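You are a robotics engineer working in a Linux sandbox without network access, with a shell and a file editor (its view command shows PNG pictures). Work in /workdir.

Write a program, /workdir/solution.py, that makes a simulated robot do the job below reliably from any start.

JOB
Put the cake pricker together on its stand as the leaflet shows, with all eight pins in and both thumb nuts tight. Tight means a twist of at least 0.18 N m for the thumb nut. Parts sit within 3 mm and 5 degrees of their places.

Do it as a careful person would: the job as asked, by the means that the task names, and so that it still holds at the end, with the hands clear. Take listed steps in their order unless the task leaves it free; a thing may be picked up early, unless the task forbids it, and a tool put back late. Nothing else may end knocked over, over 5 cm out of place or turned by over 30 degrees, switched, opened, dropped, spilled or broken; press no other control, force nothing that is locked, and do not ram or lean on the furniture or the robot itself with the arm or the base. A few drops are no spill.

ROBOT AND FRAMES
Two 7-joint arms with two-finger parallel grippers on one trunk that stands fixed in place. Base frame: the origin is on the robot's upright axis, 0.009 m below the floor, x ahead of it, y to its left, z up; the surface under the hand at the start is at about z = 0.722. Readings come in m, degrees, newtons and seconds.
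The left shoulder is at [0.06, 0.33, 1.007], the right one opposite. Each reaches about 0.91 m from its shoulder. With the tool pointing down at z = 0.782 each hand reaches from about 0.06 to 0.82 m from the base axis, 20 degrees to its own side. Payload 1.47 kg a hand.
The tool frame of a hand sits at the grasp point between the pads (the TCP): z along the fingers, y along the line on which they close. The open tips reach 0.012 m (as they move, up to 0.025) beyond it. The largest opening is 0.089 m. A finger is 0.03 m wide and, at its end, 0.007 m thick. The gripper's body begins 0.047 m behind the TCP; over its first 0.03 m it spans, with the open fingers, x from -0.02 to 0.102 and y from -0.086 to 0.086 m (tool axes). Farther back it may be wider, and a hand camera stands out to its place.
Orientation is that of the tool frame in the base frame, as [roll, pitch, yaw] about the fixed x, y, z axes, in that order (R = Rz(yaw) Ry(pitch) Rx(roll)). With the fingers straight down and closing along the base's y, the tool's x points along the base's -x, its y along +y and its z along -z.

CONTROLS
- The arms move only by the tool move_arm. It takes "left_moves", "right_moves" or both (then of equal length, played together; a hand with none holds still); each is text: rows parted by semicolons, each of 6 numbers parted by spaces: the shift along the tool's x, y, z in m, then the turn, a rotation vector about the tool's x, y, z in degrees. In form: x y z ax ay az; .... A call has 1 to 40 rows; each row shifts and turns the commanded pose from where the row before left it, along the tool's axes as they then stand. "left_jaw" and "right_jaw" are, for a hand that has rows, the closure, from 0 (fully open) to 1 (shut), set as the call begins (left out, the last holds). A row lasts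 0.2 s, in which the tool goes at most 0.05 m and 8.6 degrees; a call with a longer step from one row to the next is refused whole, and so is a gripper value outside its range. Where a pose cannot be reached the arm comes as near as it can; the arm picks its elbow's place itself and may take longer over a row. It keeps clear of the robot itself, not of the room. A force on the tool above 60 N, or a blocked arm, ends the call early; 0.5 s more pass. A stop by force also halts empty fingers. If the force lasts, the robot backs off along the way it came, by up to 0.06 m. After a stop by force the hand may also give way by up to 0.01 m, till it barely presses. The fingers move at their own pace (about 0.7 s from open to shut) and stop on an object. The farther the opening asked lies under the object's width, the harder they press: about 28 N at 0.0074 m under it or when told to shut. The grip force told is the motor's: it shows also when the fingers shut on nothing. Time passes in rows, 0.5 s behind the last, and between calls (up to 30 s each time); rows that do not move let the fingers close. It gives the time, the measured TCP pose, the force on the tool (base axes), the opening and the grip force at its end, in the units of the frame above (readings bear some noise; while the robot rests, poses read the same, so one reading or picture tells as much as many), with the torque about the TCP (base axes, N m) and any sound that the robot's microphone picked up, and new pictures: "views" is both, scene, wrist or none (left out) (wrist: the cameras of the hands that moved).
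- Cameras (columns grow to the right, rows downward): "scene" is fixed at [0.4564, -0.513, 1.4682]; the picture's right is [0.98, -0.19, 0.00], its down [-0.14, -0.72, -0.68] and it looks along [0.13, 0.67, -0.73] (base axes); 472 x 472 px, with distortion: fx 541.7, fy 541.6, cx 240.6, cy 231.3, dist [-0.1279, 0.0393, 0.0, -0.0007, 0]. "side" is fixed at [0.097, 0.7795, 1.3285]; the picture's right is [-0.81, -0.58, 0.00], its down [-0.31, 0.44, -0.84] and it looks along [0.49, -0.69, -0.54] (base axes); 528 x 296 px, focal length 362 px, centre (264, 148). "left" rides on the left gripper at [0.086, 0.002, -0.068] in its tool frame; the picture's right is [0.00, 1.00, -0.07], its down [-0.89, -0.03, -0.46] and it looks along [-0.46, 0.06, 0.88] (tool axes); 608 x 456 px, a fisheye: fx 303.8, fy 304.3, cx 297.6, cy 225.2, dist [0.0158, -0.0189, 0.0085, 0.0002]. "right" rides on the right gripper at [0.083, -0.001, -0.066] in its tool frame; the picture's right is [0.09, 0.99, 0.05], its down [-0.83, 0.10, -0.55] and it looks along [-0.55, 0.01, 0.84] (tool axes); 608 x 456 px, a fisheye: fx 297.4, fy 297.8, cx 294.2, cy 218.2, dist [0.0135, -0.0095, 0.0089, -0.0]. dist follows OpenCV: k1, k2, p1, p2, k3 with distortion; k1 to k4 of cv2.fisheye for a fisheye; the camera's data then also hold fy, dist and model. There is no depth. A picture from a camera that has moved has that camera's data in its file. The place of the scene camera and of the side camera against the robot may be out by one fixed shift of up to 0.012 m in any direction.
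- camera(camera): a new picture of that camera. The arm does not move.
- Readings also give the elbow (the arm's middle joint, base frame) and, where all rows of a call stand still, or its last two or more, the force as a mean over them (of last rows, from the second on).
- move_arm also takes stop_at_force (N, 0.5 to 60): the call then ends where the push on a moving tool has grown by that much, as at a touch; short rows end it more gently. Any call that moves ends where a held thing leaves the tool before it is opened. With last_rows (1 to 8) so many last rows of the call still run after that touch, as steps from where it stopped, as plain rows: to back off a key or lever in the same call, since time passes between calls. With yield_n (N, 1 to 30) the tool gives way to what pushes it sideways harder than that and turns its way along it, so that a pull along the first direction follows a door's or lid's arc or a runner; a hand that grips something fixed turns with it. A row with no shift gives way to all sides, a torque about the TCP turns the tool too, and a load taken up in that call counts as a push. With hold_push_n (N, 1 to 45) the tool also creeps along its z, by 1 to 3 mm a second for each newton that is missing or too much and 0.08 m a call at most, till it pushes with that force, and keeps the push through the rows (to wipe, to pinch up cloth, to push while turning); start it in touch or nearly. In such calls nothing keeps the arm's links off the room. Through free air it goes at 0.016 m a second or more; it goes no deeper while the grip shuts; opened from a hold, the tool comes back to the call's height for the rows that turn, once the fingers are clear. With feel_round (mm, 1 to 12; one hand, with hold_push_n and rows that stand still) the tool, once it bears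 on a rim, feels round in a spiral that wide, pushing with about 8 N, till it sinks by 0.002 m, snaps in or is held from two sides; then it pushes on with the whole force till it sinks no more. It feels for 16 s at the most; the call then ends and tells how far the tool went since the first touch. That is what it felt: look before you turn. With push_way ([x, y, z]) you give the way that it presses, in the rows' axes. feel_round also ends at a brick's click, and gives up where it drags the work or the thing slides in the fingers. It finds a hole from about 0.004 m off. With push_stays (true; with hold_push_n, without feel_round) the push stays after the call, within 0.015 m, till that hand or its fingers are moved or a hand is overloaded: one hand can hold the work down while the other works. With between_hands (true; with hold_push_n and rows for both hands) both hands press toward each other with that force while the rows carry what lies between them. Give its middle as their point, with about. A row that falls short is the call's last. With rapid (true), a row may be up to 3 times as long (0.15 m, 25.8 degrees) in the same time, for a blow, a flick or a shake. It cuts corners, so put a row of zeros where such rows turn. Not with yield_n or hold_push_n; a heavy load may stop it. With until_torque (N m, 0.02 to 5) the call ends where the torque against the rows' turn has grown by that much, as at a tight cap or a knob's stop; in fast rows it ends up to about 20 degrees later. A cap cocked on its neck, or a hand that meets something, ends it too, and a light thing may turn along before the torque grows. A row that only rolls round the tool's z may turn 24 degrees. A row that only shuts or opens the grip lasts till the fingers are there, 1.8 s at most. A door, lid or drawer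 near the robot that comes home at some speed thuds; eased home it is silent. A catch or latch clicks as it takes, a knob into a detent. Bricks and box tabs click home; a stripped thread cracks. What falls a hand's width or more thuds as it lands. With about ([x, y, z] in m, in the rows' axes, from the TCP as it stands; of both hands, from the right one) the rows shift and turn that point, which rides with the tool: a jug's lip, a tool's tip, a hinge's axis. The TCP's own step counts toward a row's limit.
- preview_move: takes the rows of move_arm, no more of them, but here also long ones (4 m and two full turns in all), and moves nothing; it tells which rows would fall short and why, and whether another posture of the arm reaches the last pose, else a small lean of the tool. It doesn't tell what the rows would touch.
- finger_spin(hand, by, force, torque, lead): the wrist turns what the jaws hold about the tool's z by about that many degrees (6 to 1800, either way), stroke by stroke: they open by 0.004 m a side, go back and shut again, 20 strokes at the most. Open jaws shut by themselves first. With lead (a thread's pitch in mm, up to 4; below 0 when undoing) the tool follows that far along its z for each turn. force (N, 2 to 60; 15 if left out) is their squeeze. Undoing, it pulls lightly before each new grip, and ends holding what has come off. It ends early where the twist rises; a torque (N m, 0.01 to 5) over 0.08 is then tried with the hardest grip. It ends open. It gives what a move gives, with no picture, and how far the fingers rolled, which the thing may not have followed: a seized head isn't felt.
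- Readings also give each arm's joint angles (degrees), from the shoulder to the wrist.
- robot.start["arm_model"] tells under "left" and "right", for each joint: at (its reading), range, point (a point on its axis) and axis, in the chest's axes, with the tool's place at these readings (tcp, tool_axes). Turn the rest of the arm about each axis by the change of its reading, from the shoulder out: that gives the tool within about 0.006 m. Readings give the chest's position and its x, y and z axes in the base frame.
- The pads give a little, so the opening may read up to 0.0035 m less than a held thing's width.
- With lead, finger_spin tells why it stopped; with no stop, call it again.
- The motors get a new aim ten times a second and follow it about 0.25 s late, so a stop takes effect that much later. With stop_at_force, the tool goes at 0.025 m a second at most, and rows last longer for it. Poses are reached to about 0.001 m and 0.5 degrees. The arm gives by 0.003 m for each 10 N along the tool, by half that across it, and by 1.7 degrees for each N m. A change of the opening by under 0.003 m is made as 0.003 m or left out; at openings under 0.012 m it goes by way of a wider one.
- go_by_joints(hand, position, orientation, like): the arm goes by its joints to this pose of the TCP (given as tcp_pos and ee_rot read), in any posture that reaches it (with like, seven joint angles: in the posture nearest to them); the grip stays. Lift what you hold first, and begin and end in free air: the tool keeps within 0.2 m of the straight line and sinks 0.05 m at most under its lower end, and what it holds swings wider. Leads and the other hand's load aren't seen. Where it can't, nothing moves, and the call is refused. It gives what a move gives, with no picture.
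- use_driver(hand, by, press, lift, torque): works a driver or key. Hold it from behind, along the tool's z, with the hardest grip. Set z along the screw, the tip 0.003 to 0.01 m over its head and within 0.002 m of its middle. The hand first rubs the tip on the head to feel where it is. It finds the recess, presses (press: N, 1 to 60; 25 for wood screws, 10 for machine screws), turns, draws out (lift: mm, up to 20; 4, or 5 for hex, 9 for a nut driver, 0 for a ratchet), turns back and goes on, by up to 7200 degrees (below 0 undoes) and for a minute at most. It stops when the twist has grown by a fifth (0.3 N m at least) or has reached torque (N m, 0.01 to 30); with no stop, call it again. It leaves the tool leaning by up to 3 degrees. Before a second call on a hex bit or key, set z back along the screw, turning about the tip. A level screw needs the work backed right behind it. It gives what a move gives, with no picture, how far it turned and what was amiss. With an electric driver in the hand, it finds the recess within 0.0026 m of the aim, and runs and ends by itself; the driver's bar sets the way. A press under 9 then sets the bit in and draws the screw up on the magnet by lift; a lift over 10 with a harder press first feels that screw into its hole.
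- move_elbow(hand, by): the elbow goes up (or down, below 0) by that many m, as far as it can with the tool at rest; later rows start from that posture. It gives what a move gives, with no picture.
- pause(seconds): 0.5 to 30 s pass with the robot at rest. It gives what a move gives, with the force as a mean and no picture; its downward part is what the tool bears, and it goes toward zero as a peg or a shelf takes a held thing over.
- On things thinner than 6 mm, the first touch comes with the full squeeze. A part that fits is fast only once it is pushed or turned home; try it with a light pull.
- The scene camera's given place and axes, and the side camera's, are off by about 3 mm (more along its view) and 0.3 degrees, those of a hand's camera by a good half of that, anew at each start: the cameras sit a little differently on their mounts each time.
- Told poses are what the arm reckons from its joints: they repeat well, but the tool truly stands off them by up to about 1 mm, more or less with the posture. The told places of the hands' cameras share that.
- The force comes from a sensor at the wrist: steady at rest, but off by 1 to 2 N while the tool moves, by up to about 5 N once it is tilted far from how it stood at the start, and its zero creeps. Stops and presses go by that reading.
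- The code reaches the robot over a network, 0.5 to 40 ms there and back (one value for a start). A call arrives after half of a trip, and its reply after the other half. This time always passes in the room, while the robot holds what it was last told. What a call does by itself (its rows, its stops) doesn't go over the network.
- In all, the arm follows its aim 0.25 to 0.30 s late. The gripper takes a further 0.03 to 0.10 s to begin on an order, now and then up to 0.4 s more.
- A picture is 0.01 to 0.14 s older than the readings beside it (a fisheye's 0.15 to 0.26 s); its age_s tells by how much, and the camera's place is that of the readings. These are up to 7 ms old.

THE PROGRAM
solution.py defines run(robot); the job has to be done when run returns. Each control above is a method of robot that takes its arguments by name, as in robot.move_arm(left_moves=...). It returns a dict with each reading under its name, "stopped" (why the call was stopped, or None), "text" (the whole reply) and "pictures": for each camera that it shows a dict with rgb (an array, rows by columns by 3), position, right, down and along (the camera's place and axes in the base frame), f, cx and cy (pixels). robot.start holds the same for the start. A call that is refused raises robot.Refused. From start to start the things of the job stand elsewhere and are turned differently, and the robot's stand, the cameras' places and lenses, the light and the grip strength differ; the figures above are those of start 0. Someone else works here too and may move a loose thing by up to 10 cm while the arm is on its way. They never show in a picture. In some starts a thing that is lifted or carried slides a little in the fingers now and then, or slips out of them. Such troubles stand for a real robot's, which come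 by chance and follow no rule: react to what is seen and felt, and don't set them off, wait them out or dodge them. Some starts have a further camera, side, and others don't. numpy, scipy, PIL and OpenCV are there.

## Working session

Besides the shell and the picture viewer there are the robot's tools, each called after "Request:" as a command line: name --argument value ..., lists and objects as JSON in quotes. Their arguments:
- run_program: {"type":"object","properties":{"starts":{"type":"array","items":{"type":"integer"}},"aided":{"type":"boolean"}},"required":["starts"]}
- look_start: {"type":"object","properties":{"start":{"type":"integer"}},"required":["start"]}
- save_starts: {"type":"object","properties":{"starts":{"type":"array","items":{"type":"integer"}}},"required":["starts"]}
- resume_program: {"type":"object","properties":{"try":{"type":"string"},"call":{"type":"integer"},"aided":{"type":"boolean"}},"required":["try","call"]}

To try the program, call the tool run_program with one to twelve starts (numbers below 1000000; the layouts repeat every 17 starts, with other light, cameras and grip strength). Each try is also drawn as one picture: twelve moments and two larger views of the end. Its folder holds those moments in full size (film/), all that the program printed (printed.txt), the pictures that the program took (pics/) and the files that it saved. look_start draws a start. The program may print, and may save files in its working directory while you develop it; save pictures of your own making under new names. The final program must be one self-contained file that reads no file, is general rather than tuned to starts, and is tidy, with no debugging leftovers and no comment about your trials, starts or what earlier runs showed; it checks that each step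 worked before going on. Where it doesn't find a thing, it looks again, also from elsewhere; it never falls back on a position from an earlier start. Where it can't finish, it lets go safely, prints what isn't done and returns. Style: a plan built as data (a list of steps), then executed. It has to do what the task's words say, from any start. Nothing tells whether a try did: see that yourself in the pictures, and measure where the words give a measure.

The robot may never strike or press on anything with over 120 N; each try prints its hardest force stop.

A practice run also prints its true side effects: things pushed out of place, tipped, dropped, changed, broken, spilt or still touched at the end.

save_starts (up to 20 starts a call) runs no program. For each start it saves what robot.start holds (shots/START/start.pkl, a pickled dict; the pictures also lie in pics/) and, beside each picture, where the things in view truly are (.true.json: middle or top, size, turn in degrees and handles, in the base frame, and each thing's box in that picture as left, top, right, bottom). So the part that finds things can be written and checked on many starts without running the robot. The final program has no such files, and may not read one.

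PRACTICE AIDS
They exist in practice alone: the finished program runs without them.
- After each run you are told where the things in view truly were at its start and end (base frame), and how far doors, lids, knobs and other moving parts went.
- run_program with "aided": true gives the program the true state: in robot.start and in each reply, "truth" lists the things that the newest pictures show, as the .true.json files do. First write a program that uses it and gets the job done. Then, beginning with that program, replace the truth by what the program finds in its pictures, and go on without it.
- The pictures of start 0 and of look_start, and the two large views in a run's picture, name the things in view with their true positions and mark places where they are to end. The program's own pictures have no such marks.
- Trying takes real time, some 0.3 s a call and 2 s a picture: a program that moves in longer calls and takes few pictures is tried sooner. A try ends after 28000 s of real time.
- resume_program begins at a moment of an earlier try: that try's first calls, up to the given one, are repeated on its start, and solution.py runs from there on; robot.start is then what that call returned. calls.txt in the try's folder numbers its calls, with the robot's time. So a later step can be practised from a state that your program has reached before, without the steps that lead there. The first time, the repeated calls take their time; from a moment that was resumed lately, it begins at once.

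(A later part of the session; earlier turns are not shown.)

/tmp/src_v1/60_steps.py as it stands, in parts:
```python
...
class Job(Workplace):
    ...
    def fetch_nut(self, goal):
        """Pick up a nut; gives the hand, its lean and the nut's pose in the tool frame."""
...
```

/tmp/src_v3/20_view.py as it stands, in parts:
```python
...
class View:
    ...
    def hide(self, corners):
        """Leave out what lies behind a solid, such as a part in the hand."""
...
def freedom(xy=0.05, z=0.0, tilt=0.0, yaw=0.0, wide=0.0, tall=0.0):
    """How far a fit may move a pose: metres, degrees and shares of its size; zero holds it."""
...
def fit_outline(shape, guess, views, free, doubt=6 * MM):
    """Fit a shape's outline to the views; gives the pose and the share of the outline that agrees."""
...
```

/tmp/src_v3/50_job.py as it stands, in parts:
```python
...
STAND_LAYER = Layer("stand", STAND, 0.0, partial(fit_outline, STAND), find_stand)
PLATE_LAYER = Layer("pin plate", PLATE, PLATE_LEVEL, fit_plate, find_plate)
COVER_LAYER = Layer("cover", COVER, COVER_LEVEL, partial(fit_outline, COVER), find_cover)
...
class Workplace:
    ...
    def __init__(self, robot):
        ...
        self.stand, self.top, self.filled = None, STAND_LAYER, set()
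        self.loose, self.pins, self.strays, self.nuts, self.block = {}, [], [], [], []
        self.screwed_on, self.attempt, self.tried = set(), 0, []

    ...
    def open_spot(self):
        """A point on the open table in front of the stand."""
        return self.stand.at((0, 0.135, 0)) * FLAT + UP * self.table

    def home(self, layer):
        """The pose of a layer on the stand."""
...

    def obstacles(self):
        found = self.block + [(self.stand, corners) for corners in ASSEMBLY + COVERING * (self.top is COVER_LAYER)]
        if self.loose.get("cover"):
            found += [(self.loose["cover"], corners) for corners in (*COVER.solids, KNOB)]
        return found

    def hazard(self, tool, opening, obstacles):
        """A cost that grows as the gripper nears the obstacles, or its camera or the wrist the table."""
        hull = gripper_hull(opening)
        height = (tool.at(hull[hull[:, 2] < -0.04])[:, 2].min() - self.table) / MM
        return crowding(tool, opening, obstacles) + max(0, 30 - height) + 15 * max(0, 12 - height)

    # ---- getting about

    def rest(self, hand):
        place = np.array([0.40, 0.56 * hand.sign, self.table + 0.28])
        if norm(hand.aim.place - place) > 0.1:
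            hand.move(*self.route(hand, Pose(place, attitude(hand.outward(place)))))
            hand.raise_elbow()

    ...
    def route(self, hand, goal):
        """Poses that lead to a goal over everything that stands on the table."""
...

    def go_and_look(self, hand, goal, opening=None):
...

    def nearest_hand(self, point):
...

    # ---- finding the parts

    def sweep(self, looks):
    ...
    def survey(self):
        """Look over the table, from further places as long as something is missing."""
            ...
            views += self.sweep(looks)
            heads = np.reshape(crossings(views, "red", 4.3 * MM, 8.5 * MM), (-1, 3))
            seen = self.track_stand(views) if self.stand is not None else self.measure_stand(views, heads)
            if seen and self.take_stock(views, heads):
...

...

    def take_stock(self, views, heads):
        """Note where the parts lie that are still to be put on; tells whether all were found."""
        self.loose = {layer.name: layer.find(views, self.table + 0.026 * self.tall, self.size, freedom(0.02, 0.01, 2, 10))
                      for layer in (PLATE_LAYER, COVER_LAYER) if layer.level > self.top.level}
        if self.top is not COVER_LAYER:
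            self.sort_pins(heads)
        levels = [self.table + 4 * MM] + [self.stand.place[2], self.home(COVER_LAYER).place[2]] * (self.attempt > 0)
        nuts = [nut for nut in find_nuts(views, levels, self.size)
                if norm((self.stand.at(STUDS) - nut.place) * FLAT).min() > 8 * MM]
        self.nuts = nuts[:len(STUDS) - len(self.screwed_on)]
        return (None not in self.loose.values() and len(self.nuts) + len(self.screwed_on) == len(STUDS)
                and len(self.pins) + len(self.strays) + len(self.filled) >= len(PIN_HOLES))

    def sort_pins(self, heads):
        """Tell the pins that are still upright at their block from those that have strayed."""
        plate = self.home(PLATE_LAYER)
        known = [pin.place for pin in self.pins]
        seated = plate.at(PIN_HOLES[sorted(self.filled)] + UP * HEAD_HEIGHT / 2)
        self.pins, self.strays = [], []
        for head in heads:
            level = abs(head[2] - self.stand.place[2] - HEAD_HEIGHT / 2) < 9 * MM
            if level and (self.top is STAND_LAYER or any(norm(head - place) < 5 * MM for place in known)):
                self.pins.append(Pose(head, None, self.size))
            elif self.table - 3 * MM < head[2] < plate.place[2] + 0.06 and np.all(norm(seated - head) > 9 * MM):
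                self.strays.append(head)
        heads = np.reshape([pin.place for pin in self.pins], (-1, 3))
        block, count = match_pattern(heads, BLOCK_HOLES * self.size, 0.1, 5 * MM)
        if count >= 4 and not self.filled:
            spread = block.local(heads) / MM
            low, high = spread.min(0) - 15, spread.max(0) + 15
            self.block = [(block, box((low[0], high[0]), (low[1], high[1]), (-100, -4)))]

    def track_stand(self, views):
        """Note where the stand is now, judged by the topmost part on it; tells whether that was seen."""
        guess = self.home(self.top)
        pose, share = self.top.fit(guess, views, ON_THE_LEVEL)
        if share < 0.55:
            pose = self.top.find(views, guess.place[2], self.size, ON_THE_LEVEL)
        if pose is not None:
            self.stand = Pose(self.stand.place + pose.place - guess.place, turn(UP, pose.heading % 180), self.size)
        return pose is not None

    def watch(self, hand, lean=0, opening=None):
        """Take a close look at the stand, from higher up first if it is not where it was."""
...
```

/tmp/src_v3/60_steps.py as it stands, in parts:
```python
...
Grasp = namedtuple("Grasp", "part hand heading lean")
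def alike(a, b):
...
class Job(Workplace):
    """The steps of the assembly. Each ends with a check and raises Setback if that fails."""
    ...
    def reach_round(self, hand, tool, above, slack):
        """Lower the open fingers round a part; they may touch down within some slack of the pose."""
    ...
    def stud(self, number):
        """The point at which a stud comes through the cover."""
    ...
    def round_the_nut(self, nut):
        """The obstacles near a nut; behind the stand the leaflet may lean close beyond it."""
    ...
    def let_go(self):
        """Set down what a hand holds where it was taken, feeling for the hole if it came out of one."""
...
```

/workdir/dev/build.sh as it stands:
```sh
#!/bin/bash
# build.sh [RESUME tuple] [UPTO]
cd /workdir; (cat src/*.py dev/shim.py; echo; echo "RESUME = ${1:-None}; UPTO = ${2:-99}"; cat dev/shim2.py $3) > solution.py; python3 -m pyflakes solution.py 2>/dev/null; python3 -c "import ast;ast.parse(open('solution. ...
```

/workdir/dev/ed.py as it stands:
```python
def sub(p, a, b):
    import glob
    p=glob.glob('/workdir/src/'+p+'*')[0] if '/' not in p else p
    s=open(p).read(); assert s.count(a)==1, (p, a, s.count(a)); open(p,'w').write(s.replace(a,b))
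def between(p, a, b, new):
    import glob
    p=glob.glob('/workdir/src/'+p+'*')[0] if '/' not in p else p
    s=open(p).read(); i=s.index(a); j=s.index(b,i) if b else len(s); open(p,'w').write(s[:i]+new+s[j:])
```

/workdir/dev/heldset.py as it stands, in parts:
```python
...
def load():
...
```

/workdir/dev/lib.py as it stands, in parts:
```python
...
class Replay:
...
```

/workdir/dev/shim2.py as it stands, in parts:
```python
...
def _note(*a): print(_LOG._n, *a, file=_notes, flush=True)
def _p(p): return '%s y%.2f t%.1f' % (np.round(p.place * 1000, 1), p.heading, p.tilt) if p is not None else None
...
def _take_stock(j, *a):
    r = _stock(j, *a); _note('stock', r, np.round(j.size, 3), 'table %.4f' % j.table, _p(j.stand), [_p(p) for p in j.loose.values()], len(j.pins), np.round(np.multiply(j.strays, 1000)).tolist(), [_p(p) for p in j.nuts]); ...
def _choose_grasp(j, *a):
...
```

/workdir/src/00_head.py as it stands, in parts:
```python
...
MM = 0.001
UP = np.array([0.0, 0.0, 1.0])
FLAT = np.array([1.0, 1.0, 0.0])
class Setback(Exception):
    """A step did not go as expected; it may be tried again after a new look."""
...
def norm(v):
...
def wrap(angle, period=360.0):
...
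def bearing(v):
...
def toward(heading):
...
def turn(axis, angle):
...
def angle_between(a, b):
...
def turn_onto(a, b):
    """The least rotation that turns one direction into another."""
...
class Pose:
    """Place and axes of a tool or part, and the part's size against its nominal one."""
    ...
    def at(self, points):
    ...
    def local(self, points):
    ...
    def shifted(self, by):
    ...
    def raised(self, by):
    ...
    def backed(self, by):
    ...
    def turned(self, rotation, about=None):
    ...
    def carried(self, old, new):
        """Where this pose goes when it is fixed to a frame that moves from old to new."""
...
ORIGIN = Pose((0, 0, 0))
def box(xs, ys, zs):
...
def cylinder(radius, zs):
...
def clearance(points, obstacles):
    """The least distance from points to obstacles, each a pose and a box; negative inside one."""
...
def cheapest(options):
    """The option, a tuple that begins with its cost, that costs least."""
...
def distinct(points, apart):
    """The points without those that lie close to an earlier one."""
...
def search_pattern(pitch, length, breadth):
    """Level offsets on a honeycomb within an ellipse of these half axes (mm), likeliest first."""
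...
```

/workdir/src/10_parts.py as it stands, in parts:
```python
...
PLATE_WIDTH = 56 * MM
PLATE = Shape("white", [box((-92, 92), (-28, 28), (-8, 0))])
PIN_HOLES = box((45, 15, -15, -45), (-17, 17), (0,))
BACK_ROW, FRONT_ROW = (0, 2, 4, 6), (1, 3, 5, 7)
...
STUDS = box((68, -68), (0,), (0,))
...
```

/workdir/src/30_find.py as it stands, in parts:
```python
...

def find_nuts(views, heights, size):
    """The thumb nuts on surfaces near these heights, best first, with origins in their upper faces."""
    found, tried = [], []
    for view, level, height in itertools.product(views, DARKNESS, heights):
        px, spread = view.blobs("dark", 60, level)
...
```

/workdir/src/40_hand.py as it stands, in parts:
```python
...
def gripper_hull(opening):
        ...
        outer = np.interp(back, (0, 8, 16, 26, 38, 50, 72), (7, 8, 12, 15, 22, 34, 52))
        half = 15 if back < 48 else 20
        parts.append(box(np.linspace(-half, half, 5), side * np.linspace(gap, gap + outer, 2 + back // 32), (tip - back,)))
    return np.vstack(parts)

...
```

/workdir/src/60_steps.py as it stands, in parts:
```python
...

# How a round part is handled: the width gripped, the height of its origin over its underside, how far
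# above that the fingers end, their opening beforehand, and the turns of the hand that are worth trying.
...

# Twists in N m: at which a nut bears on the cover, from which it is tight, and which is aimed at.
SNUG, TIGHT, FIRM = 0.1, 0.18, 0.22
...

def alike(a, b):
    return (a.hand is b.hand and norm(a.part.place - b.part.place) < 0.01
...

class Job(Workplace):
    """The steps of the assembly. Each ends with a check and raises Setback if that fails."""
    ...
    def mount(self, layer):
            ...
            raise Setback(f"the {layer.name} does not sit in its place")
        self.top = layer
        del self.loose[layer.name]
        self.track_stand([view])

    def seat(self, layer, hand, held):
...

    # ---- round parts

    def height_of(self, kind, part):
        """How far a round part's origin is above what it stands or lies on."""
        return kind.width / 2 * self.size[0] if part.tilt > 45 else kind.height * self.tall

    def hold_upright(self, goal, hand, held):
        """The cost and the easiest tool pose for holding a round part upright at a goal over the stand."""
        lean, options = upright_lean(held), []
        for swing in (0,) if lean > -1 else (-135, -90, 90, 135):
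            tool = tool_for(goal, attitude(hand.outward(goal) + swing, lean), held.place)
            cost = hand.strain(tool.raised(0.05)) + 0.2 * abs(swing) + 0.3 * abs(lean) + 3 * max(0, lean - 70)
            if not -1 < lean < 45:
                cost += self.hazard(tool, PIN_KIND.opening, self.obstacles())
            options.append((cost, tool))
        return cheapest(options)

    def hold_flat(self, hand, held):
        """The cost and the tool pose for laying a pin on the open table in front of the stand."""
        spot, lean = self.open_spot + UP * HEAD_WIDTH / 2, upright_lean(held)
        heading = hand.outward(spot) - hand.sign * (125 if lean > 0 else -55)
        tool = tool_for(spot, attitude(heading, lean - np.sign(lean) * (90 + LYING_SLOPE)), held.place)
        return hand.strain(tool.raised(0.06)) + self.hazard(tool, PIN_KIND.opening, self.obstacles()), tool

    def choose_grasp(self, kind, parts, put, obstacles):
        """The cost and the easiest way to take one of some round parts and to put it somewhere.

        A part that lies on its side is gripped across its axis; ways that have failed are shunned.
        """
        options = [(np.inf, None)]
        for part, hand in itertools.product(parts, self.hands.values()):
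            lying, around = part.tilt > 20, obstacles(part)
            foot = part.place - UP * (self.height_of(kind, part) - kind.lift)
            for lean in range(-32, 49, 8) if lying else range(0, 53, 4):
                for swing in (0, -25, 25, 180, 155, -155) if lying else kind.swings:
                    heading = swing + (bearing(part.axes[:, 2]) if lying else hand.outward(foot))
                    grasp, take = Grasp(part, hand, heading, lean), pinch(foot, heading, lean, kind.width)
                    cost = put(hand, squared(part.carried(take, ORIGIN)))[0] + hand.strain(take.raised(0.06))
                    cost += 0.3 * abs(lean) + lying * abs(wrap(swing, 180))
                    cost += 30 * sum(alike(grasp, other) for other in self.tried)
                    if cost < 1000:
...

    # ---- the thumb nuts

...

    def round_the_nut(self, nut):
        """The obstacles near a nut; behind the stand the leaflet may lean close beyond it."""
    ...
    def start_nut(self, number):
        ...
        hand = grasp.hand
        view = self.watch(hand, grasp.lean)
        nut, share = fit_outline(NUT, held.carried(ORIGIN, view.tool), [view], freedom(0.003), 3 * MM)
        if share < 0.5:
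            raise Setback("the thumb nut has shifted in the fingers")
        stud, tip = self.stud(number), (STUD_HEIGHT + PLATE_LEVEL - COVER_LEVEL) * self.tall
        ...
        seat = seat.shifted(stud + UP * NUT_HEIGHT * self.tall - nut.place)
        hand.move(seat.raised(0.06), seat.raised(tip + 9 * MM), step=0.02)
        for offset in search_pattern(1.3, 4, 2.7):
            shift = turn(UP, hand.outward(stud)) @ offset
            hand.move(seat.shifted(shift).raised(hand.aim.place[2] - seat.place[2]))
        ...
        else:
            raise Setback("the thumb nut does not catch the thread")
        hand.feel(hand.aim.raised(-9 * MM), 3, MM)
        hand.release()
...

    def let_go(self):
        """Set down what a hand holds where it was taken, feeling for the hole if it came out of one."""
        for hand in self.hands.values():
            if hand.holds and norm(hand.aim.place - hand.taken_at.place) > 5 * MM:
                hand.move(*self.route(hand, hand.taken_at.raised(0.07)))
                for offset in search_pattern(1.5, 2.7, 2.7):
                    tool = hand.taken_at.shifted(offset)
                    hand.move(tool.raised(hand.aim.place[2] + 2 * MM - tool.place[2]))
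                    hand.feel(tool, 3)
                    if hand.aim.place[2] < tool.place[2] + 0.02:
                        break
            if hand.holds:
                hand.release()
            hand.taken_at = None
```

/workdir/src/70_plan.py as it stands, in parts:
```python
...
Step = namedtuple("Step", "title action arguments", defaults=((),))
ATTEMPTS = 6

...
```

```bash
cd /workdir/dev; python3 - <<'EOF'
from ed import *
sub('50','''        self.loose, self.pins, self.strays, self.nuts, self.block = {}, [], [], [], []
''','''        self.loose, self.pins, self.strays, self.nuts, self.block = {}, [], [], [], None
''')
sub('50','''        return self.stand.at((0, 0.135, 0)) * FLAT + UP * self.table
''','''        spots = self.stand.at(box((0, -70, 70), (135,), (0,))) * FLAT + UP * self.table
        return max(spots, key=lambda spot: min([0.08] + [norm(nut.place - spot) for nut in self.nuts]))
''')
between('50','    def obstacles(self):','    def hazard(','''    def obstacles(self):
        """The things that stand on the table, each as a pose and a box."""
        rooms = STAND_ROOM + COVER_ROOM * (self.top is COVER_LAYER) + [NUT_ROOM + STUDS[k] for k in self.screwed_on]
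        rooms += [room + PIN_HOLES[k] for room in PIN_ROOM for k in self.filled]
        found = [(self.stand, room) for room in rooms] + [(self.block, BLOCK)]
        found += [(self.loose.get("cover"), corners) for corners in (*COVER.solids, KNOB)]
        found += [(pin, HEAD.solids[0]) for pin in self.pins] + [(nut, NUT.solids[0]) for nut in self.nuts]
        return [(pose, corners) for pose, corners in found if pose is not None]

    def obstacles_round(self, part, floor):
        """The obstacles that rise above a part's floor; behind the stand the leaflet may lean close beyond it."""
        found = [(pose, corners) for pose, corners in self.obstacles()
                 if pose is not part and pose.at(corners)[:, 2].max() > floor + 3 * MM]
        if part.place[0] > self.stand.place[0] + 0.05 and abs(part.place[1] - self.stand.place[1]) < 0.3:
            wall = Pose(part.place + (0.055, 0, 0), turn((0, 1, 0), 25))
            found.append((wall, box((0, 200), (-200, 200), (-50, 300))))
        return found

''')
sub('50','''            heads = np.reshape(crossings(views, "red", 4.3 * MM, 8.5 * MM), (-1, 3))
''','''            heads = np.reshape([head for head in find_heads(views) if self.in_reach(head)], (-1, 3))
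''')
sub('50','''    # ---- finding the parts
''','''    def in_reach(self, point):
        return norm(self.nearest_hand(point).shoulder - point) < 0.98

    # ---- finding the parts
''')
between('50','    def take_stock(','    def track_stand(','''    def take_stock(self, views, heads):
        """Note where the parts lie that are still to be put on; tells whether all were found."""
        height, free = self.table + 0.026 * self.tall, freedom(0.02, 0.01, 2, 10)
        self.loose = {layer.name: layer.find(views, height, self.size, free)
                      for layer in (PLATE_LAYER, COVER_LAYER) if layer.level > self.top.level}
        enough_pins = self.top is COVER_LAYER or self.sort_pins(heads)
        return self.sort_nuts(views) and enough_pins and None not in self.loose.values()

    def may_be_stray(self, point, seats):
        level = self.table - 3 * MM < point[2] < self.stand.place[2] + 0.07
        return level and self.in_reach(point) and np.all(norm(seats - point) > 9 * MM)

    def sort_pins(self, heads):
        """Tell the pins that stand at their block from those that have strayed; tells whether all are there."""
        known = [pin.place for pin in self.pins]
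        standing = np.abs(heads[:, 2] - self.stand.place[2] - HEAD_HEIGHT / 2) < 9 * MM
        if self.top is STAND_LAYER and standing.any():
            standing &= norm(heads - np.median(heads[standing], axis=0)) < 0.16
            self.locate_block(heads[standing])
        else:
            standing &= np.array([any(norm(head - place) < 5 * MM for place in known) for head in heads], bool)
        seats = self.home(PLATE_LAYER).at(PIN_HOLES[sorted(self.filled)] + UP * HEAD_HEIGHT / 2)
        self.pins = [Pose(head, None, self.size) for head in heads[standing]]
        self.strays = [head for head in heads[~standing] if self.may_be_stray(head, seats)]
        return len(self.pins) + len(self.strays) + len(self.filled) >= len(PIN_HOLES)

    def locate_block(self, heads):
        """Find the block by the pattern of the pins in it, which may match with a shift of whole holes."""
        block, count = match_pattern(heads, BLOCK_HOLES * self.size, 0.1, 5 * MM)
        if count >= 4:
            middles = block.at(box((-40, 0, 40), (-50, 0, 50), (0,)) * self.size)
            self.block = Pose(middles[norm(middles - heads.mean(0)).argmin()], block.axes, self.size)

    def sort_nuts(self, views):
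        """Note the loose nuts, which count as strays after a setback with them; tells whether all are there."""
        wanted, cover = len(STUDS) - len(self.screwed_on), self.home(COVER_LAYER)
        seats = cover.at(np.vstack([STUDS + UP * rise for rise in (0, 0.008, 0.016, 0.024)]))
        nuts = find_nuts(views, self.table + 4 * MM, self.size)
        self.nuts = [nut for nut in nuts if self.may_be_stray(nut.place, seats)][:wanted]
        if self.top is COVER_LAYER:
            lumps = [lump for lump in find_lumps(views)
                     if self.may_be_stray(lump, seats) and find_fallen_nut(views, lump, self.size)]
            self.strays = distinct([nut.at(NUT_MIDDLE) for nut in self.nuts] + lumps, 0.02)
        return len(self.strays if self.top is COVER_LAYER else self.nuts) >= wanted

''')
s=open('/workdir/src/50_job.py').read().rstrip('\n')+'''

    def look_round(self, point):
        """Close views of a point from four places, two of them slanted enough to see under the plate."""
        hand, views = self.nearest_hand(point), []
        heading = hand.outward(point)
        for back, aside, lean in ((0.2, 0.07, 25), (0.2, -0.07, 25), (0.06, -0.07, 10), (0.06, 0.07, 10)):
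            place = point * FLAT + turn(UP, heading) @ (-back, aside, self.travel_height - 0.02)
            goal = Pose(place, attitude(heading, lean))
            views.append(hand.look(goal) if views else self.go_and_look(hand, goal, FULL_OPENING))
        return views


'''
open('/workdir/src/50_job.py','w').write(s)
sub('30','''def find_nuts(views, heights, size):
    """The thumb nuts on surfaces near these heights, best first,''','''def find_nuts(views, height, size):
    """The thumb nuts on surfaces near a height, best first,''')
sub('30','for view, level, height in itertools.product(views, DARKNESS, heights):','for view, level in itertools.product(views, DARKNESS):')

# ---- steps
between('60','# How a round part is handled','# Twists in','''# How a round part is handled: its outside, the width gripped, how far above its underside the fingers end, their
# opening beforehand, the turns of the hand worth trying when it stands and when it lies, and the tilts it rests at.
Kind = namedtuple("Kind", "name shape outside width lift opening swings skews rests")
PIN_KIND = Kind("pin", HEAD, cylinder(5.3, (-5, 5)), HEAD_WIDTH, 1.2 * MM, 21 * MM,
                (0, -25, 25, -50, 50), (0, -20, 20, -40, 40, -75, 75, 90), (90 + LYING_SLOPE,))
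NUT_KIND = Kind("thumb nut", NUT, np.vstack([*NUT.solids, NUT_COLLAR]), NUT_WIDTH, 2.5 * MM, 40 * MM,
                range(-120, 121, 10), (0, -15, 15), (0, 90, 180))

''')
between('60','def alike(','class Job(','''def likeness(a, b):
    """How far two grasps are the same, from 0 to 1."""
    unlike = abs(wrap(a.heading - b.heading, 180)) / 50 + abs(a.lean - b.lean) / 150 + 0.2 * (a.hand is not b.hand)
    return max(0, 1 - unlike) * (norm(a.part.place - b.part.place) < 0.01)


def lies(part):
    return 20 < part.tilt < 160


def squared(held):
    """The pose in the tool frame that a round part takes when the fingers close on its sides or its ends."""
    axis = held.axes[:, 2]
    square = turn_onto(axis, axis * ((1, 0, 1) if abs(axis[1]) < 0.8 else (0, 1, 0)))
    return Pose(held.place * (1, 0, 1), square @ held.axes, held.size)


def underside(kind, part):
    """The point under a round part's origin on what it rests on."""
    return part.place * FLAT + UP * part.at(kind.outside)[:, 2].min()


''')
between('60','    # ---- round parts','    # ---- the thumb nuts','''    # ---- round parts

    def hold_upright(self, kind, goal, hand, held):
        """The cost and the easiest tool pose for holding a round part upright at a goal over the stand."""
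        lean, options = upright_lean(held), [(np.inf, None)]
        if abs(held.axes[1, 2]) > 0.5 or kind is NUT_KIND and not -1 < lean < 53:
            return options[0]
        for swing in (0,) * int(lean > -20) + (-135, -90, 90, 135) * int(lean < -1):
            axes = attitude(hand.outward(goal) + swing, lean)
            tool = tool_for(goal, turn_onto(axes @ held.axes[:, 2], UP) @ axes, held.place)
            cost = hand.strain(tool.raised(0.05)) + 0.2 * abs(swing) + 0.3 * abs(lean) + 3 * max(0, lean - 70)
            if not -1 < lean < 45:
                cost += self.hazard(tool, PIN_KIND.opening, self.obstacles())
            options.append((cost, tool))
        return cheapest(options)

    def hold_at_rest(self, kind, hand, held):
        """The cost and the tool pose for setting a round part on the open table, upright or pointing a handy way."""
        options = [(np.inf, None)]
        for lean in range(-32, 53, 4):
            part = held.turned(attitude(0, lean))
            options += [(0.3 * abs(lean) + 2 * abs(part.tilt - rest) + rest - kind.rests[0], lean, part)
                        for rest in kind.rests if abs(part.tilt - rest) < 11]
        if len(options) == 1:
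            return options[0]
        (cost, lean, part), spot = cheapest(options), self.open_spot
        heading = hand.outward(spot) + lies(part) * (hand.sign * 55 - bearing(-part.axes[:, 2]))
        tool = tool_for(spot + part.place - underside(kind, part), attitude(heading, lean), held.place)
        return cost + hand.strain(tool.raised(0.06)) + self.hazard(tool, kind.opening, self.obstacles()), tool

    def choose_grasp(self, kind, parts, put):
        """The cost and the easiest way to take one of some round parts and to put it somewhere.

        A part that lies on its side is best gripped across its axis; ways that have failed are shunned.
        """
        options = [(600, None)]
        for part, hand in itertools.product(parts, self.hands.values()):
            foot = underside(kind, part)
            around = self.obstacles_round(part, foot[2])
            if lies(part):
                ways = [(bearing(part.axes[:, 2]) + skew + side, lean, min(abs(skew), 60))
                        for skew in kind.skews for side in (0, 180) for lean in range(-32, 49, 16)]
            else:
                ways = [(hand.outward(foot) + swing, lean, 0) for swing in kind.swings for lean in range(0, 53, 4)]
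            for heading, lean, cost in ways:
                grasp, take = Grasp(part, hand, heading, lean), pinch(foot + UP * kind.lift, heading, lean, kind.width)
                cost += 0.3 * abs(lean) + hand.strain(take.raised(0.06))
                cost += 70 * sum(likeness(grasp, other) for other in self.tried)
                if cost < cheapest(options)[0]:
                    cost += self.hazard(take, kind.opening, around)
                    cost += 3 * self.hazard(take.backed(0.04), kind.opening, around)
                    options.append((cost + put(hand, squared(part.carried(take, ORIGIN)))[0], grasp))
        return cheapest(options)

    def pick_up(self, kind, grasp):
        """Grip and lift a loose round part after feeling for the surface under it; gives its pose in the tool frame."""
        if grasp is None:
            raise Setback(f"no {kind.name} is to be seen within reach")
        self.tried.append(grasp)
        part, hand, heading, lean = grasp
        grip_at = partial(pinch, heading=heading, lean=lean, width=kind.width)
        tool = grip_at(underside(kind, part))
        views = [self.go_and_look(hand, tool.backed(0.12), kind.opening), hand.look(tool.backed(0.04))]
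        found = fit_outline(kind.shape, part, views, freedom(0.005, 0.002))[0]
        found, share = fit_outline(kind.shape, found, views[1:], freedom(0.002), 2 * MM)
        if share < 0.42:
            raise Setback(f"the {kind.name} is not where it was")
        tool = grip_at(underside(kind, found) + UP * 4 * MM)
        hand.move(tool.backed(0.03))
        if not hand.feel(tool, 3, 0.003):
            hand.feel(tool.raised(-0.01), 3)
        floor, heights = hand.pose.at(gripper_hull(kind.opening))[:, 2].min(), found.at(kind.outside)[:, 2]
        if floor > heights.max() - 3 * MM:
            raise Setback(f"the {hand.side} fingers met something on their way down")
        found = self.settled(kind, found, floor - heights.min(), views[1])
        tool = grip_at(underside(kind, found) + UP * kind.lift)
        hand.move(tool.raised(max(0, floor + 0.5 * MM - kind.lift - underside(kind, found)[2])))
        held = squared(found.carried(hand.aim, ORIGIN))
        hand.grip(kind.width * self.size[0], kind.name)
        self.nuts = [nut for nut in self.nuts if nut is not part]
        hand.set_down_at = self.hold_at_rest(kind, hand, held)[1] or hand.aim
        self.lift_out(kind, hand, held)
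        return held

    def settled(self, kind, part, error, view):
        """The pose of a round part once its floor has been felt higher than expected by an error.

        A fallen nut whose body lies on the floor, with no room for the collar, is upside down.
        """
        doubt = (2.8 if self.attempt < 2 else 1.5) * MM
        if kind is NUT_KIND and part.tilt < 20 and self.attempt and doubt < error < 6 * MM:
            return overturned(part)
        if abs(error) < 4 * MM:
            return fit_outline(kind.shape, part.raised(error), [view], freedom(0.005), 3 * MM)[0]
        return part

    def lift_out(self, kind, hand, held):
        """Lift a gripped round part clear; if it or a finger is under the plate, draw it out sideways first."""
        points = np.vstack([held.at(SHAFT if kind is PIN_KIND else kind.outside), gripper_hull(kind.width)])
        x, y, z = self.stand.local(hand.aim.at(points)).T
        side = np.sign(np.median(y))
        shift = (PLATE_WIDTH / 2 + 7 * MM - side * y)[(z < -3 * MM) & (np.abs(x) < 0.095)].max(initial=0)
        if shift > 0 and lies(held.carried(ORIGIN, hand.aim)) or shift > 0 and kind is NUT_KIND:
            hand.move(hand.aim.raised(3 * MM))
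            hand.feel(hand.aim.shifted(self.stand.axes[:, 1] * side * shift), 4, 0.004)
        hand.move(hand.aim.raised(SHAFT_LENGTH * self.tall + 0.012), step=0.012)

    def inspect(self, kind, place):
        """The pose of a round part that has fallen or been laid down near a place; None if there is none."""
        self.nuts = [nut for nut in self.nuts if norm(nut.place - place) > 0.015]
        views = self.look_round(place)
        middles = find_heads(views) if kind is PIN_KIND else find_lumps(views)
        middles = [middle for middle in middles if norm((middle - place) * (1, 1, 4)) < 0.08]
        if not middles:
            return None
        middle = min(middles, key=lambda point: norm(point - place))
        if middle[2] < self.stand.place[2]:
            for view in views:
                view.hide(self.home(PLATE_LAYER).at(PLATE.solids[0] * (1.02, 1.07, 1)))
        if kind is PIN_KIND:
            return find_pin(views, middle, self.table, self.size)
        return find_fallen_nut(views, middle, self.size)

    def next_stray(self, kind):
        """The pose of one of the strays, another one with each attempt; None if none proves to be a part."""
        part = None
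        while self.strays and part is None:
            part = self.inspect(kind, self.strays.pop(self.attempt % len(self.strays)))
        return part

    def fetch_stray(self, kind, part, put):
        """Take a stray part so that it can be held upright, laying it out on the open table as often as that needs."""
        for limit in (75, 75, 100, 150, 300):
            cost, grasp = self.choose_grasp(kind, [part], put)
            if cost > limit:
                grasp = self.choose_grasp(kind, [part], partial(self.hold_at_rest, kind))[1] or grasp
            held, hand = self.pick_up(kind, grasp), grasp.hand
            if put(hand, held)[0] < limit:
                return hand, held
            self.tried.pop()
            laid = held.carried(ORIGIN, hand.set_down_at)
            self.let_go()
            part = self.inspect(kind, laid.place)
            if part is None:
                break
            if kind is NUT_KIND and part.axes[:, 2] @ laid.axes[:, 2] < -0.5:
                part = overturned(part)
        raise Setback(f"the {kind.name} does not come to lie handily")

    # ---- the pins

    def fetch_pin(self, put):
        """Take a stray pin soon after it fell or at the end, else one from the block, loosely standing ones first."""
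        stray = self.next_stray(PIN_KIND) if self.attempt in (1, 2) or not self.pins else None
        if stray:
            return self.fetch_stray(PIN_KIND, stray, put)
        loose = [pin for pin in self.pins if self.block and norm(self.block.at(BLOCK_HOLES) - pin.place).min() > 6 * MM]
        for pins in [[pin] for pin in sorted(loose, key=lambda pin: pin.place[2])] + [self.pins]:
            cost, grasp = self.choose_grasp(PIN_KIND, pins, put)
            if cost < 60:
                break
        if grasp is None:
            raise Setback("no pin is to be seen within reach")
        return grasp.hand, self.draw_pin(grasp)

    def draw_pin(self, grasp):
        """Grip a pin that stands at the block by its head and draw it out; gives its pose in the tool frame."""
        self.tried.append(grasp)
        pin, hand, heading, lean = grasp
        tool = pinch(pin.place + UP * 0.035 - 0.015 * toward(heading), heading, lean, HEAD_WIDTH)
        view = self.go_and_look(hand, tool, PIN_KIND.opening)
        found, share = fit_outline(HEAD, pin, [view], freedom(0.005), 4 * MM)
        self.pins.remove(pin)
        if share < 0.65:
            raise Setback("the pin is not where it was")
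        tool = pinch(underside(PIN_KIND, found) + UP * PIN_KIND.lift, heading, lean, HEAD_WIDTH)
        self.reach_round(hand, tool, 0.016, 3.5 * MM)
        held = squared(found.carried(hand.aim, ORIGIN))
        hand.grip(HEAD_WIDTH * self.size[0], "pin")
        self.lift_out(PIN_KIND, hand, held)
        return held

    def sight_pin(self, hand, held):
        """Hold a pin over the open table and see where its point is; gives its pose in the tool frame."""
        lean = np.clip(upright_lean(held), 0, 32)
        place = self.stand.at((0, 0.11 + 1.5 * MM * lean, 0)) * FLAT + UP * self.travel_height
        view = self.go_and_look(hand, Pose(place, attitude(hand.outward(place), lean)))
        pin, score = find_point(view, held.carried(ORIGIN, view.tool))
        seen = pin.carried(view.tool, ORIGIN)
        return seen if score > 0.6 and angle_between(seen.axes[:, 2], held.axes[:, 2]) > 2.5 else held

    def thread_pin(self, hole, hand, held):
        """Feel for a hole with the held pin's point and lower the pin most of the way; tells whether it went in."""
        length, studs = SHAFT_LENGTH * self.tall, STUD_HEIGHT * self.tall
        seat = self.hold_upright(PIN_KIND, self.over_hole(hole), hand, held)[1].raised(-studs)
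        hand.move(*self.route(hand, seat.raised(length + studs + 0.012)), seat.raised(length + 0.011), step=0.02)
        for offset in search_pattern(1.5, 5, 3.2):
            tool = seat.shifted(turn(UP, tool_heading(seat.axes)) @ offset)
            if offset.any():
                hand.move(hand.aim.raised(3 * MM), tool.raised(hand.aim.place[2] + 2 * MM - tool.place[2]), step=0.003)
            if not hand.feel(tool.raised(length - 6 * MM), 2.5, MM):
                clear_of_studs = hole in range(2, 6) and abs(upright_lean(held)) < 33
                hand.feel(tool.raised(0.013 if clear_of_studs else studs + 2 * MM), 3, 0.004)
                return True
        return False

    def over_hole(self, hole):
        """Where the head of a pin in a hole is while the fingers on it are still above the studs."""
        return self.home(PLATE_LAYER).at(PIN_HOLES[hole] + UP * (HEAD_HEIGHT / 2 + STUD_HEIGHT))

    def insert_pin(self, hole):
        """Fetch a pin, find the hole with its point and let it slide home."""
        if hole in self.filled:
            return
        hand, held = self.fetch_pin(partial(self.hold_upright, PIN_KIND, self.over_hole(hole)))
        lean = min(abs(upright_lean(held)), 32)
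        for _ in range(2):
            held = self.sight_pin(hand, held)
            self.watch(hand, lean)
            if self.thread_pin(hole, hand, held):
                break
        else:
            raise Setback("the pin does not find its hole")
        hand.release()
        self.filled |= filled_holes(self.watch(hand, lean, NUT_KIND.opening), self.home(PLATE_LAYER))
        if hole not in self.filled:
            raise Setback("the pin does not sit in its hole")

''')
between('60','    def round_the_nut(','        view = self.watch(hand, grasp.lean)','''    def fetch_nut(self, put):
        stray = self.next_stray(NUT_KIND)
        if stray:
            return self.fetch_stray(NUT_KIND, stray, put)
        grasp = self.choose_grasp(NUT_KIND, self.nuts, put)[1]
        held = self.pick_up(NUT_KIND, grasp)
        return grasp.hand, held

    def start_nut(self, number):
        """Set a nut on a stud with a small turn, and make sure with a light pull that its thread has caught."""
        hand, held = self.fetch_nut(partial(self.hold_upright, NUT_KIND, self.stud(number)))
''')
sub('60','view = self.watch(hand, grasp.lean)','view = self.watch(hand, upright_lean(held))')
sub('60','''        if share < 0.5:
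            raise Setback("the thumb nut has''','''        if share < 0.55:
            raise Setback("the thumb nut has''')
sub('60','''        self.top = layer
''','''        self.top = layer
        if layer is COVER_LAYER:
            self.strays = []
''')
between('60','    def let_go(',None,'''    def let_go(self):
        """Set down what a hand holds, feeling for the hole if it came out of one, and draw the fingers back."""
        for hand in self.hands.values():
            if hand.holds and norm(hand.aim.place - hand.set_down_at.place) > 5 * MM:
                hand.move(*self.route(hand, hand.set_down_at.raised(0.06)))
                for offset in search_pattern(1.5, 2.7, 2.7):
                    tool = hand.set_down_at.shifted(offset)
                    hand.move(tool.raised(hand.aim.place[2] + 2 * MM - tool.place[2]))
                    hand.feel(tool.raised(-3 * MM), 3, 0.003)
                    if hand.aim.place[2] < tool.place[2] + 0.02:
                        break
            if hand.holds or hand.aim.place[2] < self.travel_height - 0.04:
                hand.release()
            hand.set_down_at = None


''')
EOF
cd /workdir; dev/build.sh; grep -n "taken_at\|height_of\|ASSEMBLY" src/*.py
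```

```text
(no output)
```

```bash
cd /workdir; wc -l src/*.py; grep -n "    def " src/60_steps.py | awk '{print $3}' | cut -d'(' -f1 | tr '\n' ' '; echo; grep -n "    def " src/50_job.py | awk '{print $3}' | cut -d'(' -f1 | tr '\n' ' '; echo; cat src/*.py > /tmp/all.py; python3 -m pyflakes /tmp/all.py; python3 -c "exec(open('/tmp/all.py').read()); print('loads')"; awk 'length>120{print FILENAME": "FNR": "length}' src/*.py; ls runs | tail -3
```

```text
  143 src/00_head.py
   51 src/10_parts.py
  313 src/20_view.py
  256 src/30_find.py
  218 src/40_hand.py
  241 src/50_job.py
  487 src/60_steps.py
   46 src/70_plan.py
 1755 total
mount seat fetch_flat reach_round past_the_load check_load lower_flat hold_upright hold_at_rest choose_grasp pick_up settled lift_out inspect next_stray fetch_stray fetch_pin draw_pin sight_pin thread_pin over_hole insert_pin stud fetch_nut start_nut look_at_stud reach_nut screw_on tighten let_go 
__init__ tall travel_height open_spot home obstacles obstacles_round hazard rest clear_hands take_turn way_up route go_and_look nearest_hand in_reach sweep survey measure_stand take_stock may_be_stray sort_pins locate_block sort_nuts track_stand watch look_round 
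loads
src/40_hand.py: 45: 123
src/60_steps.py: 7: 121
036_start24
037_start24
038_start24
python3.13: No module named pyflakes
```

```bash
cd /workdir/dev; python3 - <<'EOF'
from ed import *
sub('60','if shift > 0 and lies(held.carried(ORIGIN, hand.aim)) or shift > 0 and kind is NUT_KIND:','if shift > 0 and hand.aim.at(held.place)[2] < self.stand.place[2]:')
sub('60','''        self.nuts = [nut for nut in self.nuts if norm(nut.place - place) > 0.015]
        views = self.look_round''','''        views = self.look_round''')
sub('60','''        for limit in (75, 75, 100, 150, 300):
''','''        self.nuts = [nut for nut in self.nuts if norm(nut.place - part.place) > 0.015]
        for limit in (75, 75, 100, 150, 300):
''')
sub('60','''        hand, held = self.fetch_nut(partial(self.hold_upright, NUT_KIND, self.stud(number)))
''','''        hand, held = self.fetch_nut(partial(self.hold_upright, NUT_KIND, self.stud(number) + UP * NUT_HEIGHT))
''')
sub('60','''        hand.move(seat.raised(0.06), seat.raised(tip + 9 * MM), step=0.02)
''','''        hand.move(seat.raised(0.06), seat.raised(tip + 9 * MM), step=0.02)
        on_the_table, hand.set_down_at = hand.set_down_at, seat.raised(tip)
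''')
sub('60','''        else:
            raise Setback("the thumb nut does not catch the thread")''','''        else:
            hand.set_down_at = on_the_table
            raise Setback("the thumb nut does not catch the thread")''')
sub('60','hand.set_down_at.place) > 5 * MM:','hand.set_down_at.place) > 0.012:')
sub('50','''        if part.place[0] > self.stand.place[0] + 0.05 and abs(part.place[1] - self.stand.place[1]) < 0.3:
''','''        ahead, aside, _ = part.place - self.stand.place
        if ahead > 0.05 and abs(aside) < 0.3 and floor < self.table + 0.02:
''')
sub('70','ATTEMPTS = 6','ATTEMPTS = 7')
sub('40','''        half = 15 if back < 48 else 20
        parts.append(box(np.linspace(-half, half, 5), side * np.linspace(gap, gap + outer, 2 + back // 32), (tip - back,)))
''','''        half, across = 15 if back < 48 else 20, side * np.linspace(gap, gap + outer, 2 + back // 32)
        parts.append(box(np.linspace(-half, half, 5), across, (tip - back,)))
''')
s=open('shim2.py').read()
s+='''
_point = find_point
def find_point(view, pin):
    r = _point(view, pin); a = r[0].axes[:, 2] @ view.tool.axes; b = pin.axes[:, 2] @ view.tool.axes
    _note('   point', 'lean %.1f -> %.1f side %.1f q%.2f' % (np.degrees(np.arctan2(b[0], -b[2])), np.degrees(np.arctan2(a[0], -a[2])), np.degrees(a[1]), r[1])); return r
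_fallen = find_fallen_nut
def find_fallen_nut(views, middle, size):
    r = _fallen(views, middle, size); _note('   lump', np.round(middle * 1000), r and 't%.0f h%.0f' % (r.tilt, bearing(r.axes[:, 2]))); return r
_settled = Job.settled
def _settled2(j, kind, part, error, view):
    r = _settled(j, kind, part, error, view); _note('   floor error %.1f t%.0f' % (error * 1000, r.tilt)); return r
Job.settled = _settled2
'''
s=s.replace("_note('stock', r, np.round(j.size, 3), 'table %.4f' % j.table, _p(j.stand), [_p(p) for p in j.loose.values()], len(j.pins), np.round(np.multiply(j.strays, 1000)).tolist(), [_p(p) for p in j.nuts]); return r",
"_note('stock', r, 'table %.4f' % j.table, _p(j.stand), len(j.pins), np.round(np.multiply(j.strays, 1000)).astype(int).tolist(), len(j.nuts)); _note('parts', np.round(j.size, 3), [_p(p) for p in j.loose.values()], [_p(p) for p in j.nuts], _p(j.block)); return r")
open('shim2.py','w').write(s)
open('x_drop.py','w').write('''

# ---- dev only: let a carried part fall on purpose, to practise the recovery
_rng, _fall = None, {}
_grip, _play, _carry2 = Hand.grip, Hand.play, carry_out
def carry_out(robot, job, step):
    global _rng
    _rng = _rng or np.random.default_rng(int(abs(robot.start['left_tcp_pos'][0]) * 1e4) + SEED)
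    _fall['armed'] = True
    return _carry2(robot, job, step)
def _grip2(h, width, name):
    _grip(h, width, name); _fall['rows'] = None
    if _fall['armed'] and _rng.random() < DROP[name][0]: _fall['rows'] = int(_rng.integers(4, DROP[name][1]))
    _fall['armed'] = False
def _play2(h, poses, opening=None, look=False, **o):
    n = _fall.get('rows')
    if n is None or o or not h.holds or opening is not None: return _play(h, poses, opening, look, **o)
    if n >= len(poses):
        _fall['rows'] -= len(poses); return _play(h, poses, opening, look, **o)
    _fall['rows'] = None
    if _play(h, poses[:n + 1]): return True
    _note('LET FALL', np.round(h.pose.place * 1000))
    _play(h, [h.aim] * 2, h.width + 0.012); _play(h, [h.aim] * 3, 0)
    h.reply = dict(h.reply, stopped='let fall on purpose'); return True
Hand.grip, Hand.play = _grip2, _play2
SEED = 0
DROP = {'pin': (0.3, 75), 'thumb nut': (0.4, 40), 'pin plate': (0.0, 50), 'cover': (0.0, 50)}
''')
EOF
cd /workdir; cat > /tmp/g1.py <<'EOF'
# offline: survey replay + nominal grasp choice, old runs
import sys; sys.path.insert(0,'/workdir/dev')
from lib import *
for n in sys.argv[1:]:
    r=Replay(n); j=Job(r)
    try: j.survey()
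    except Done: print(n,'survey went on'); continue
    loose=[p for p in j.pins if j.block and norm(j.block.at(BLOCK_HOLES)-p.place).min()>6*MM]
    print(n,len(j.pins),len(j.strays),len(j.nuts),'loose',len(loose))
    j.top=PLATE_LAYER; out=[]; t=time.time()
    for hole in BACK_ROW+FRONT_ROW:
        got=[]
        j.draw_pin=lambda g:(j.pins.remove(g.part),got.append(g))
        cg=j.choose_grasp; cs=[]
        j.choose_grasp=lambda *a:(cs.append(cg(*a)),cs[-1])[1]
        j.fetch_pin(partial(j.hold_upright,PIN_KIND,j.over_hole(hole))); del j.choose_grasp
        g=got[0]; out.append('%s%d/%d c%.0f'%(g.hand.side[0],g.lean,wrap(g.heading-g.hand.outward(g.part.place)),cs[-1][0])); j.filled.add(hole)
    print('  ',*out,'%.1fs'%(time.time()-t))
    j.top=COVER_LAYER; j.loose={}
    for k in (0,1):
        c,g=j.choose_grasp(NUT_KIND,j.nuts,partial(j.hold_upright,NUT_KIND,j.stud(k)+UP*NUT_HEIGHT)); j.nuts.remove(g.part); j.screwed_on.add(k)
        print('   nut',np.round(g.part.place*1000),g.hand.side,'h%.0f l%d c%.0f'%(g.heading,g.lean,c),end='')
    print()
EOF
python3 /tmp/g1.py 29_18 29_20 29_22 29_24 29_25 29_26 29_27 29_28; for s in 18 24 26 27; do sed -n '/STEP 11/,$p' runs/029_start$s/notes.txt | grep grasp | cut -c1-80; done
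```

```text
29_18 8 0 2 loose 0
   l0/-25 c0 l0/-25 c0 l0/-25 c0 l8/25 c5 l8/-25 c5 r16/0 c10 r8/0 c6 r4/0 c2 2.6s
   nut [ 738. -151.  720.] right h-5 l24 c48   nut [696. -45. 720.] left h19 l12 c339
29_20 8 0 2 loose 3
   l12/0 c7 l0/0 c0 r28/0 c17 l8/0 c5 l8/25 c5 l16/25 c10 l20/0 c12 r20/0 c12 1.8s
   nut [726. -49. 814.] left h10 l24 c15   nut [ 897. -263.  806.] right h5 l36 c22
29_22 8 0 2 loose 2
   l0/0 c0 l0/0 c0 l0/25 c0 l0/0 c0 l0/0 c0 l0/25 c0 l0/25 c0 l0/0 c0 0.3s
   nut [757. -71. 712.] left h-30 l24 c14   nut [885. 136. 711.] left h-13 l36 c23
29_24 8 0 2 loose 2
   l0/0 c3 r16/0 c10 l0/0 c0 l0/-25 c0 l0/25 c0 l4/-25 c3 l4/0 c4 r4/0 c2 0.9s
   nut [735.  78. 721.] left h-60 l4 c3   nut [ 596. -208.  722.] right h23 l4 c3
29_25 8 0 2 loose 3
   l16/0 c10 l8/0 c5 l8/0 c5 l0/-25 c0 l4/0 c2 l12/25 c8 r12/0 c7 r8/0 c5 1.3s
   nut [719. 208. 769.] left h-0 l16 c13   nut [ 898. -169.  769.] right h11 l40 c24
29_26 8 0 2 loose 3
   l24/25 c15 r20/0 c14 r16/0 c10 r8/0 c5 r24/0 c14 r16/0 c10 r12/0 c7 r4/0 c2 2.1s
   nut [414. -89. 802.] left h-50 l0 c2   nut [ 719. -385.  801.] right h-5 l4 c2
29_27 8 0 2 loose 1
   l12/0 c7 l0/25 c0 l0/0 c0 l0/25 c0 l0/25 c0 l0/0 c0 l4/25 c3 l8/0 c5 0.8s
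   nut [757. 213. 725.] left h-19 l20 c12   nut [ 679. -106.  731.] right h-10 l8 c325
29_28 8 0 2 loose 2
   l16/0 c14 l8/0 c5 r12/0 c7 r8/0 c6 r16/0 c10 r12/0 c7 r8/-25 c5 r4/0 c2 2.0s
   nut [ 578. -303.  716.] right h3 l20 c12   nut [ 640. -328.  716.] right h0 l4 c2
173    grasp c37 [ 737.7 -150.7  721.3] y0.00 t0.0 right h-5 l24
205    grasp c102 [695.3 -45.6 720.5] y0.00 t0.0 left h19 l12
144    grasp c3 [735.3  78.2 721.1] y0.00 t0.0 left h-60 l4
170    grasp c3 [ 595.9 -207.7  722.3] y0.00 t0.0 right h63 l4
385    grasp c0 [413.9 -89.  802. ] y0.00 t0.0 left h-50 l0
410    grasp c1 [ 718.6 -385.2  800.9] y0.00 t0.0 right h-65 l0
173    grasp c9 [756.6 213.4 724.1] y0.00 t0.0 left h51 l4
201    grasp c85 [ 678.9 -105.3  731. ] y0.00 t0.0 right h-10 l8
```

```bash
cd /workdir; cat > /tmp/g2.py <<'EOF'
import sys; sys.path.insert(0,'/workdir/dev')
from lib import *
for n,k,side,h,l in (('29_18',1,'left',19,12),('29_27',1,'right',-10,8),('29_18',0,'right',-5,24)):
    r=Replay(n); j=Job(r); j.survey(); j.top=COVER_LAYER; j.loose={}; j.pins=[]
    nut=min(j.nuts,key=lambda p:p.place[0]*(1 if k else -1)); foot=underside(NUT_KIND,nut)
    print(n,'stand',j.stand.place*1000,'nut',nut.place*1000,'in block',j.block.local(nut.place)*1000,'block heading',j.block.heading)
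    take=pinch(foot+UP*.0025,h,l,NUT_WIDTH)
    for t in (take,take.backed(.04)):
        print('  ',[(i,round(clearance(t.at(gripper_hull(.04)),[o])*1000,1)) for i,o in enumerate(j.obstacles_round(nut,foot[2])) if clearance(t.at(gripper_hull(.04)),[o])<.014], len(j.obstacles_round(nut,foot[2])))
names=set()
for f in glob.glob('shots/0/pics/*.true.json'): names|={t['name'] for t in json.load(open(f))['things']}
print(names)
EOF
python3 /tmp/g2.py; python3 - <<'EOF'
import cv2,numpy as np
ims=[cv2.resize(cv2.imread(f'/workdir/shots/{k}/pics/000_scene.png'),(250,250),interpolation=cv2.INTER_AREA) for k in range(17)]
for k,i in enumerate(ims): cv2.putText(i,str(k),(3,16),0,0.6,(0,0,255),2)
ims.append(ims[0]*0)
cv2.imwrite('/tmp/m.png',np.vstack([np.hstack(ims[j:j+6]) for j in (0,6,12)]))
EOF
```

```text
29_18 stand [637.77 162.47 755.58] nut [695.5  -45.33 719.62] in block [-40.33  56.75 -41.32] block heading -72.84120349653732
   [(7, np.float64(-1.4)), (9, np.float64(-1.4))] 10
   [(7, np.float64(-0.4))] 10
29_27 stand [653.79 155.8  767.41] nut [ 679.14 -105.88  731.38] in block [ 28.33  58.13 -42.53] block heading -99.53262209371525
   [(7, np.float64(-1.0))] 9
   [(7, np.float64(-0.3))] 9
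29_18 stand [637.77 162.47 755.58] nut [ 738.22 -150.89  720.23] in block [ 76.68  66.73 -40.7 ] block heading -72.84120349653732
   [(7, np.float64(3.3))] 9
   [(7, np.float64(8.0))] 9
{'pricker cover', 'plate board', 'thumb nut', 'pin plate', 'pricker stand', 'pricker pin', 'pin board'}
```

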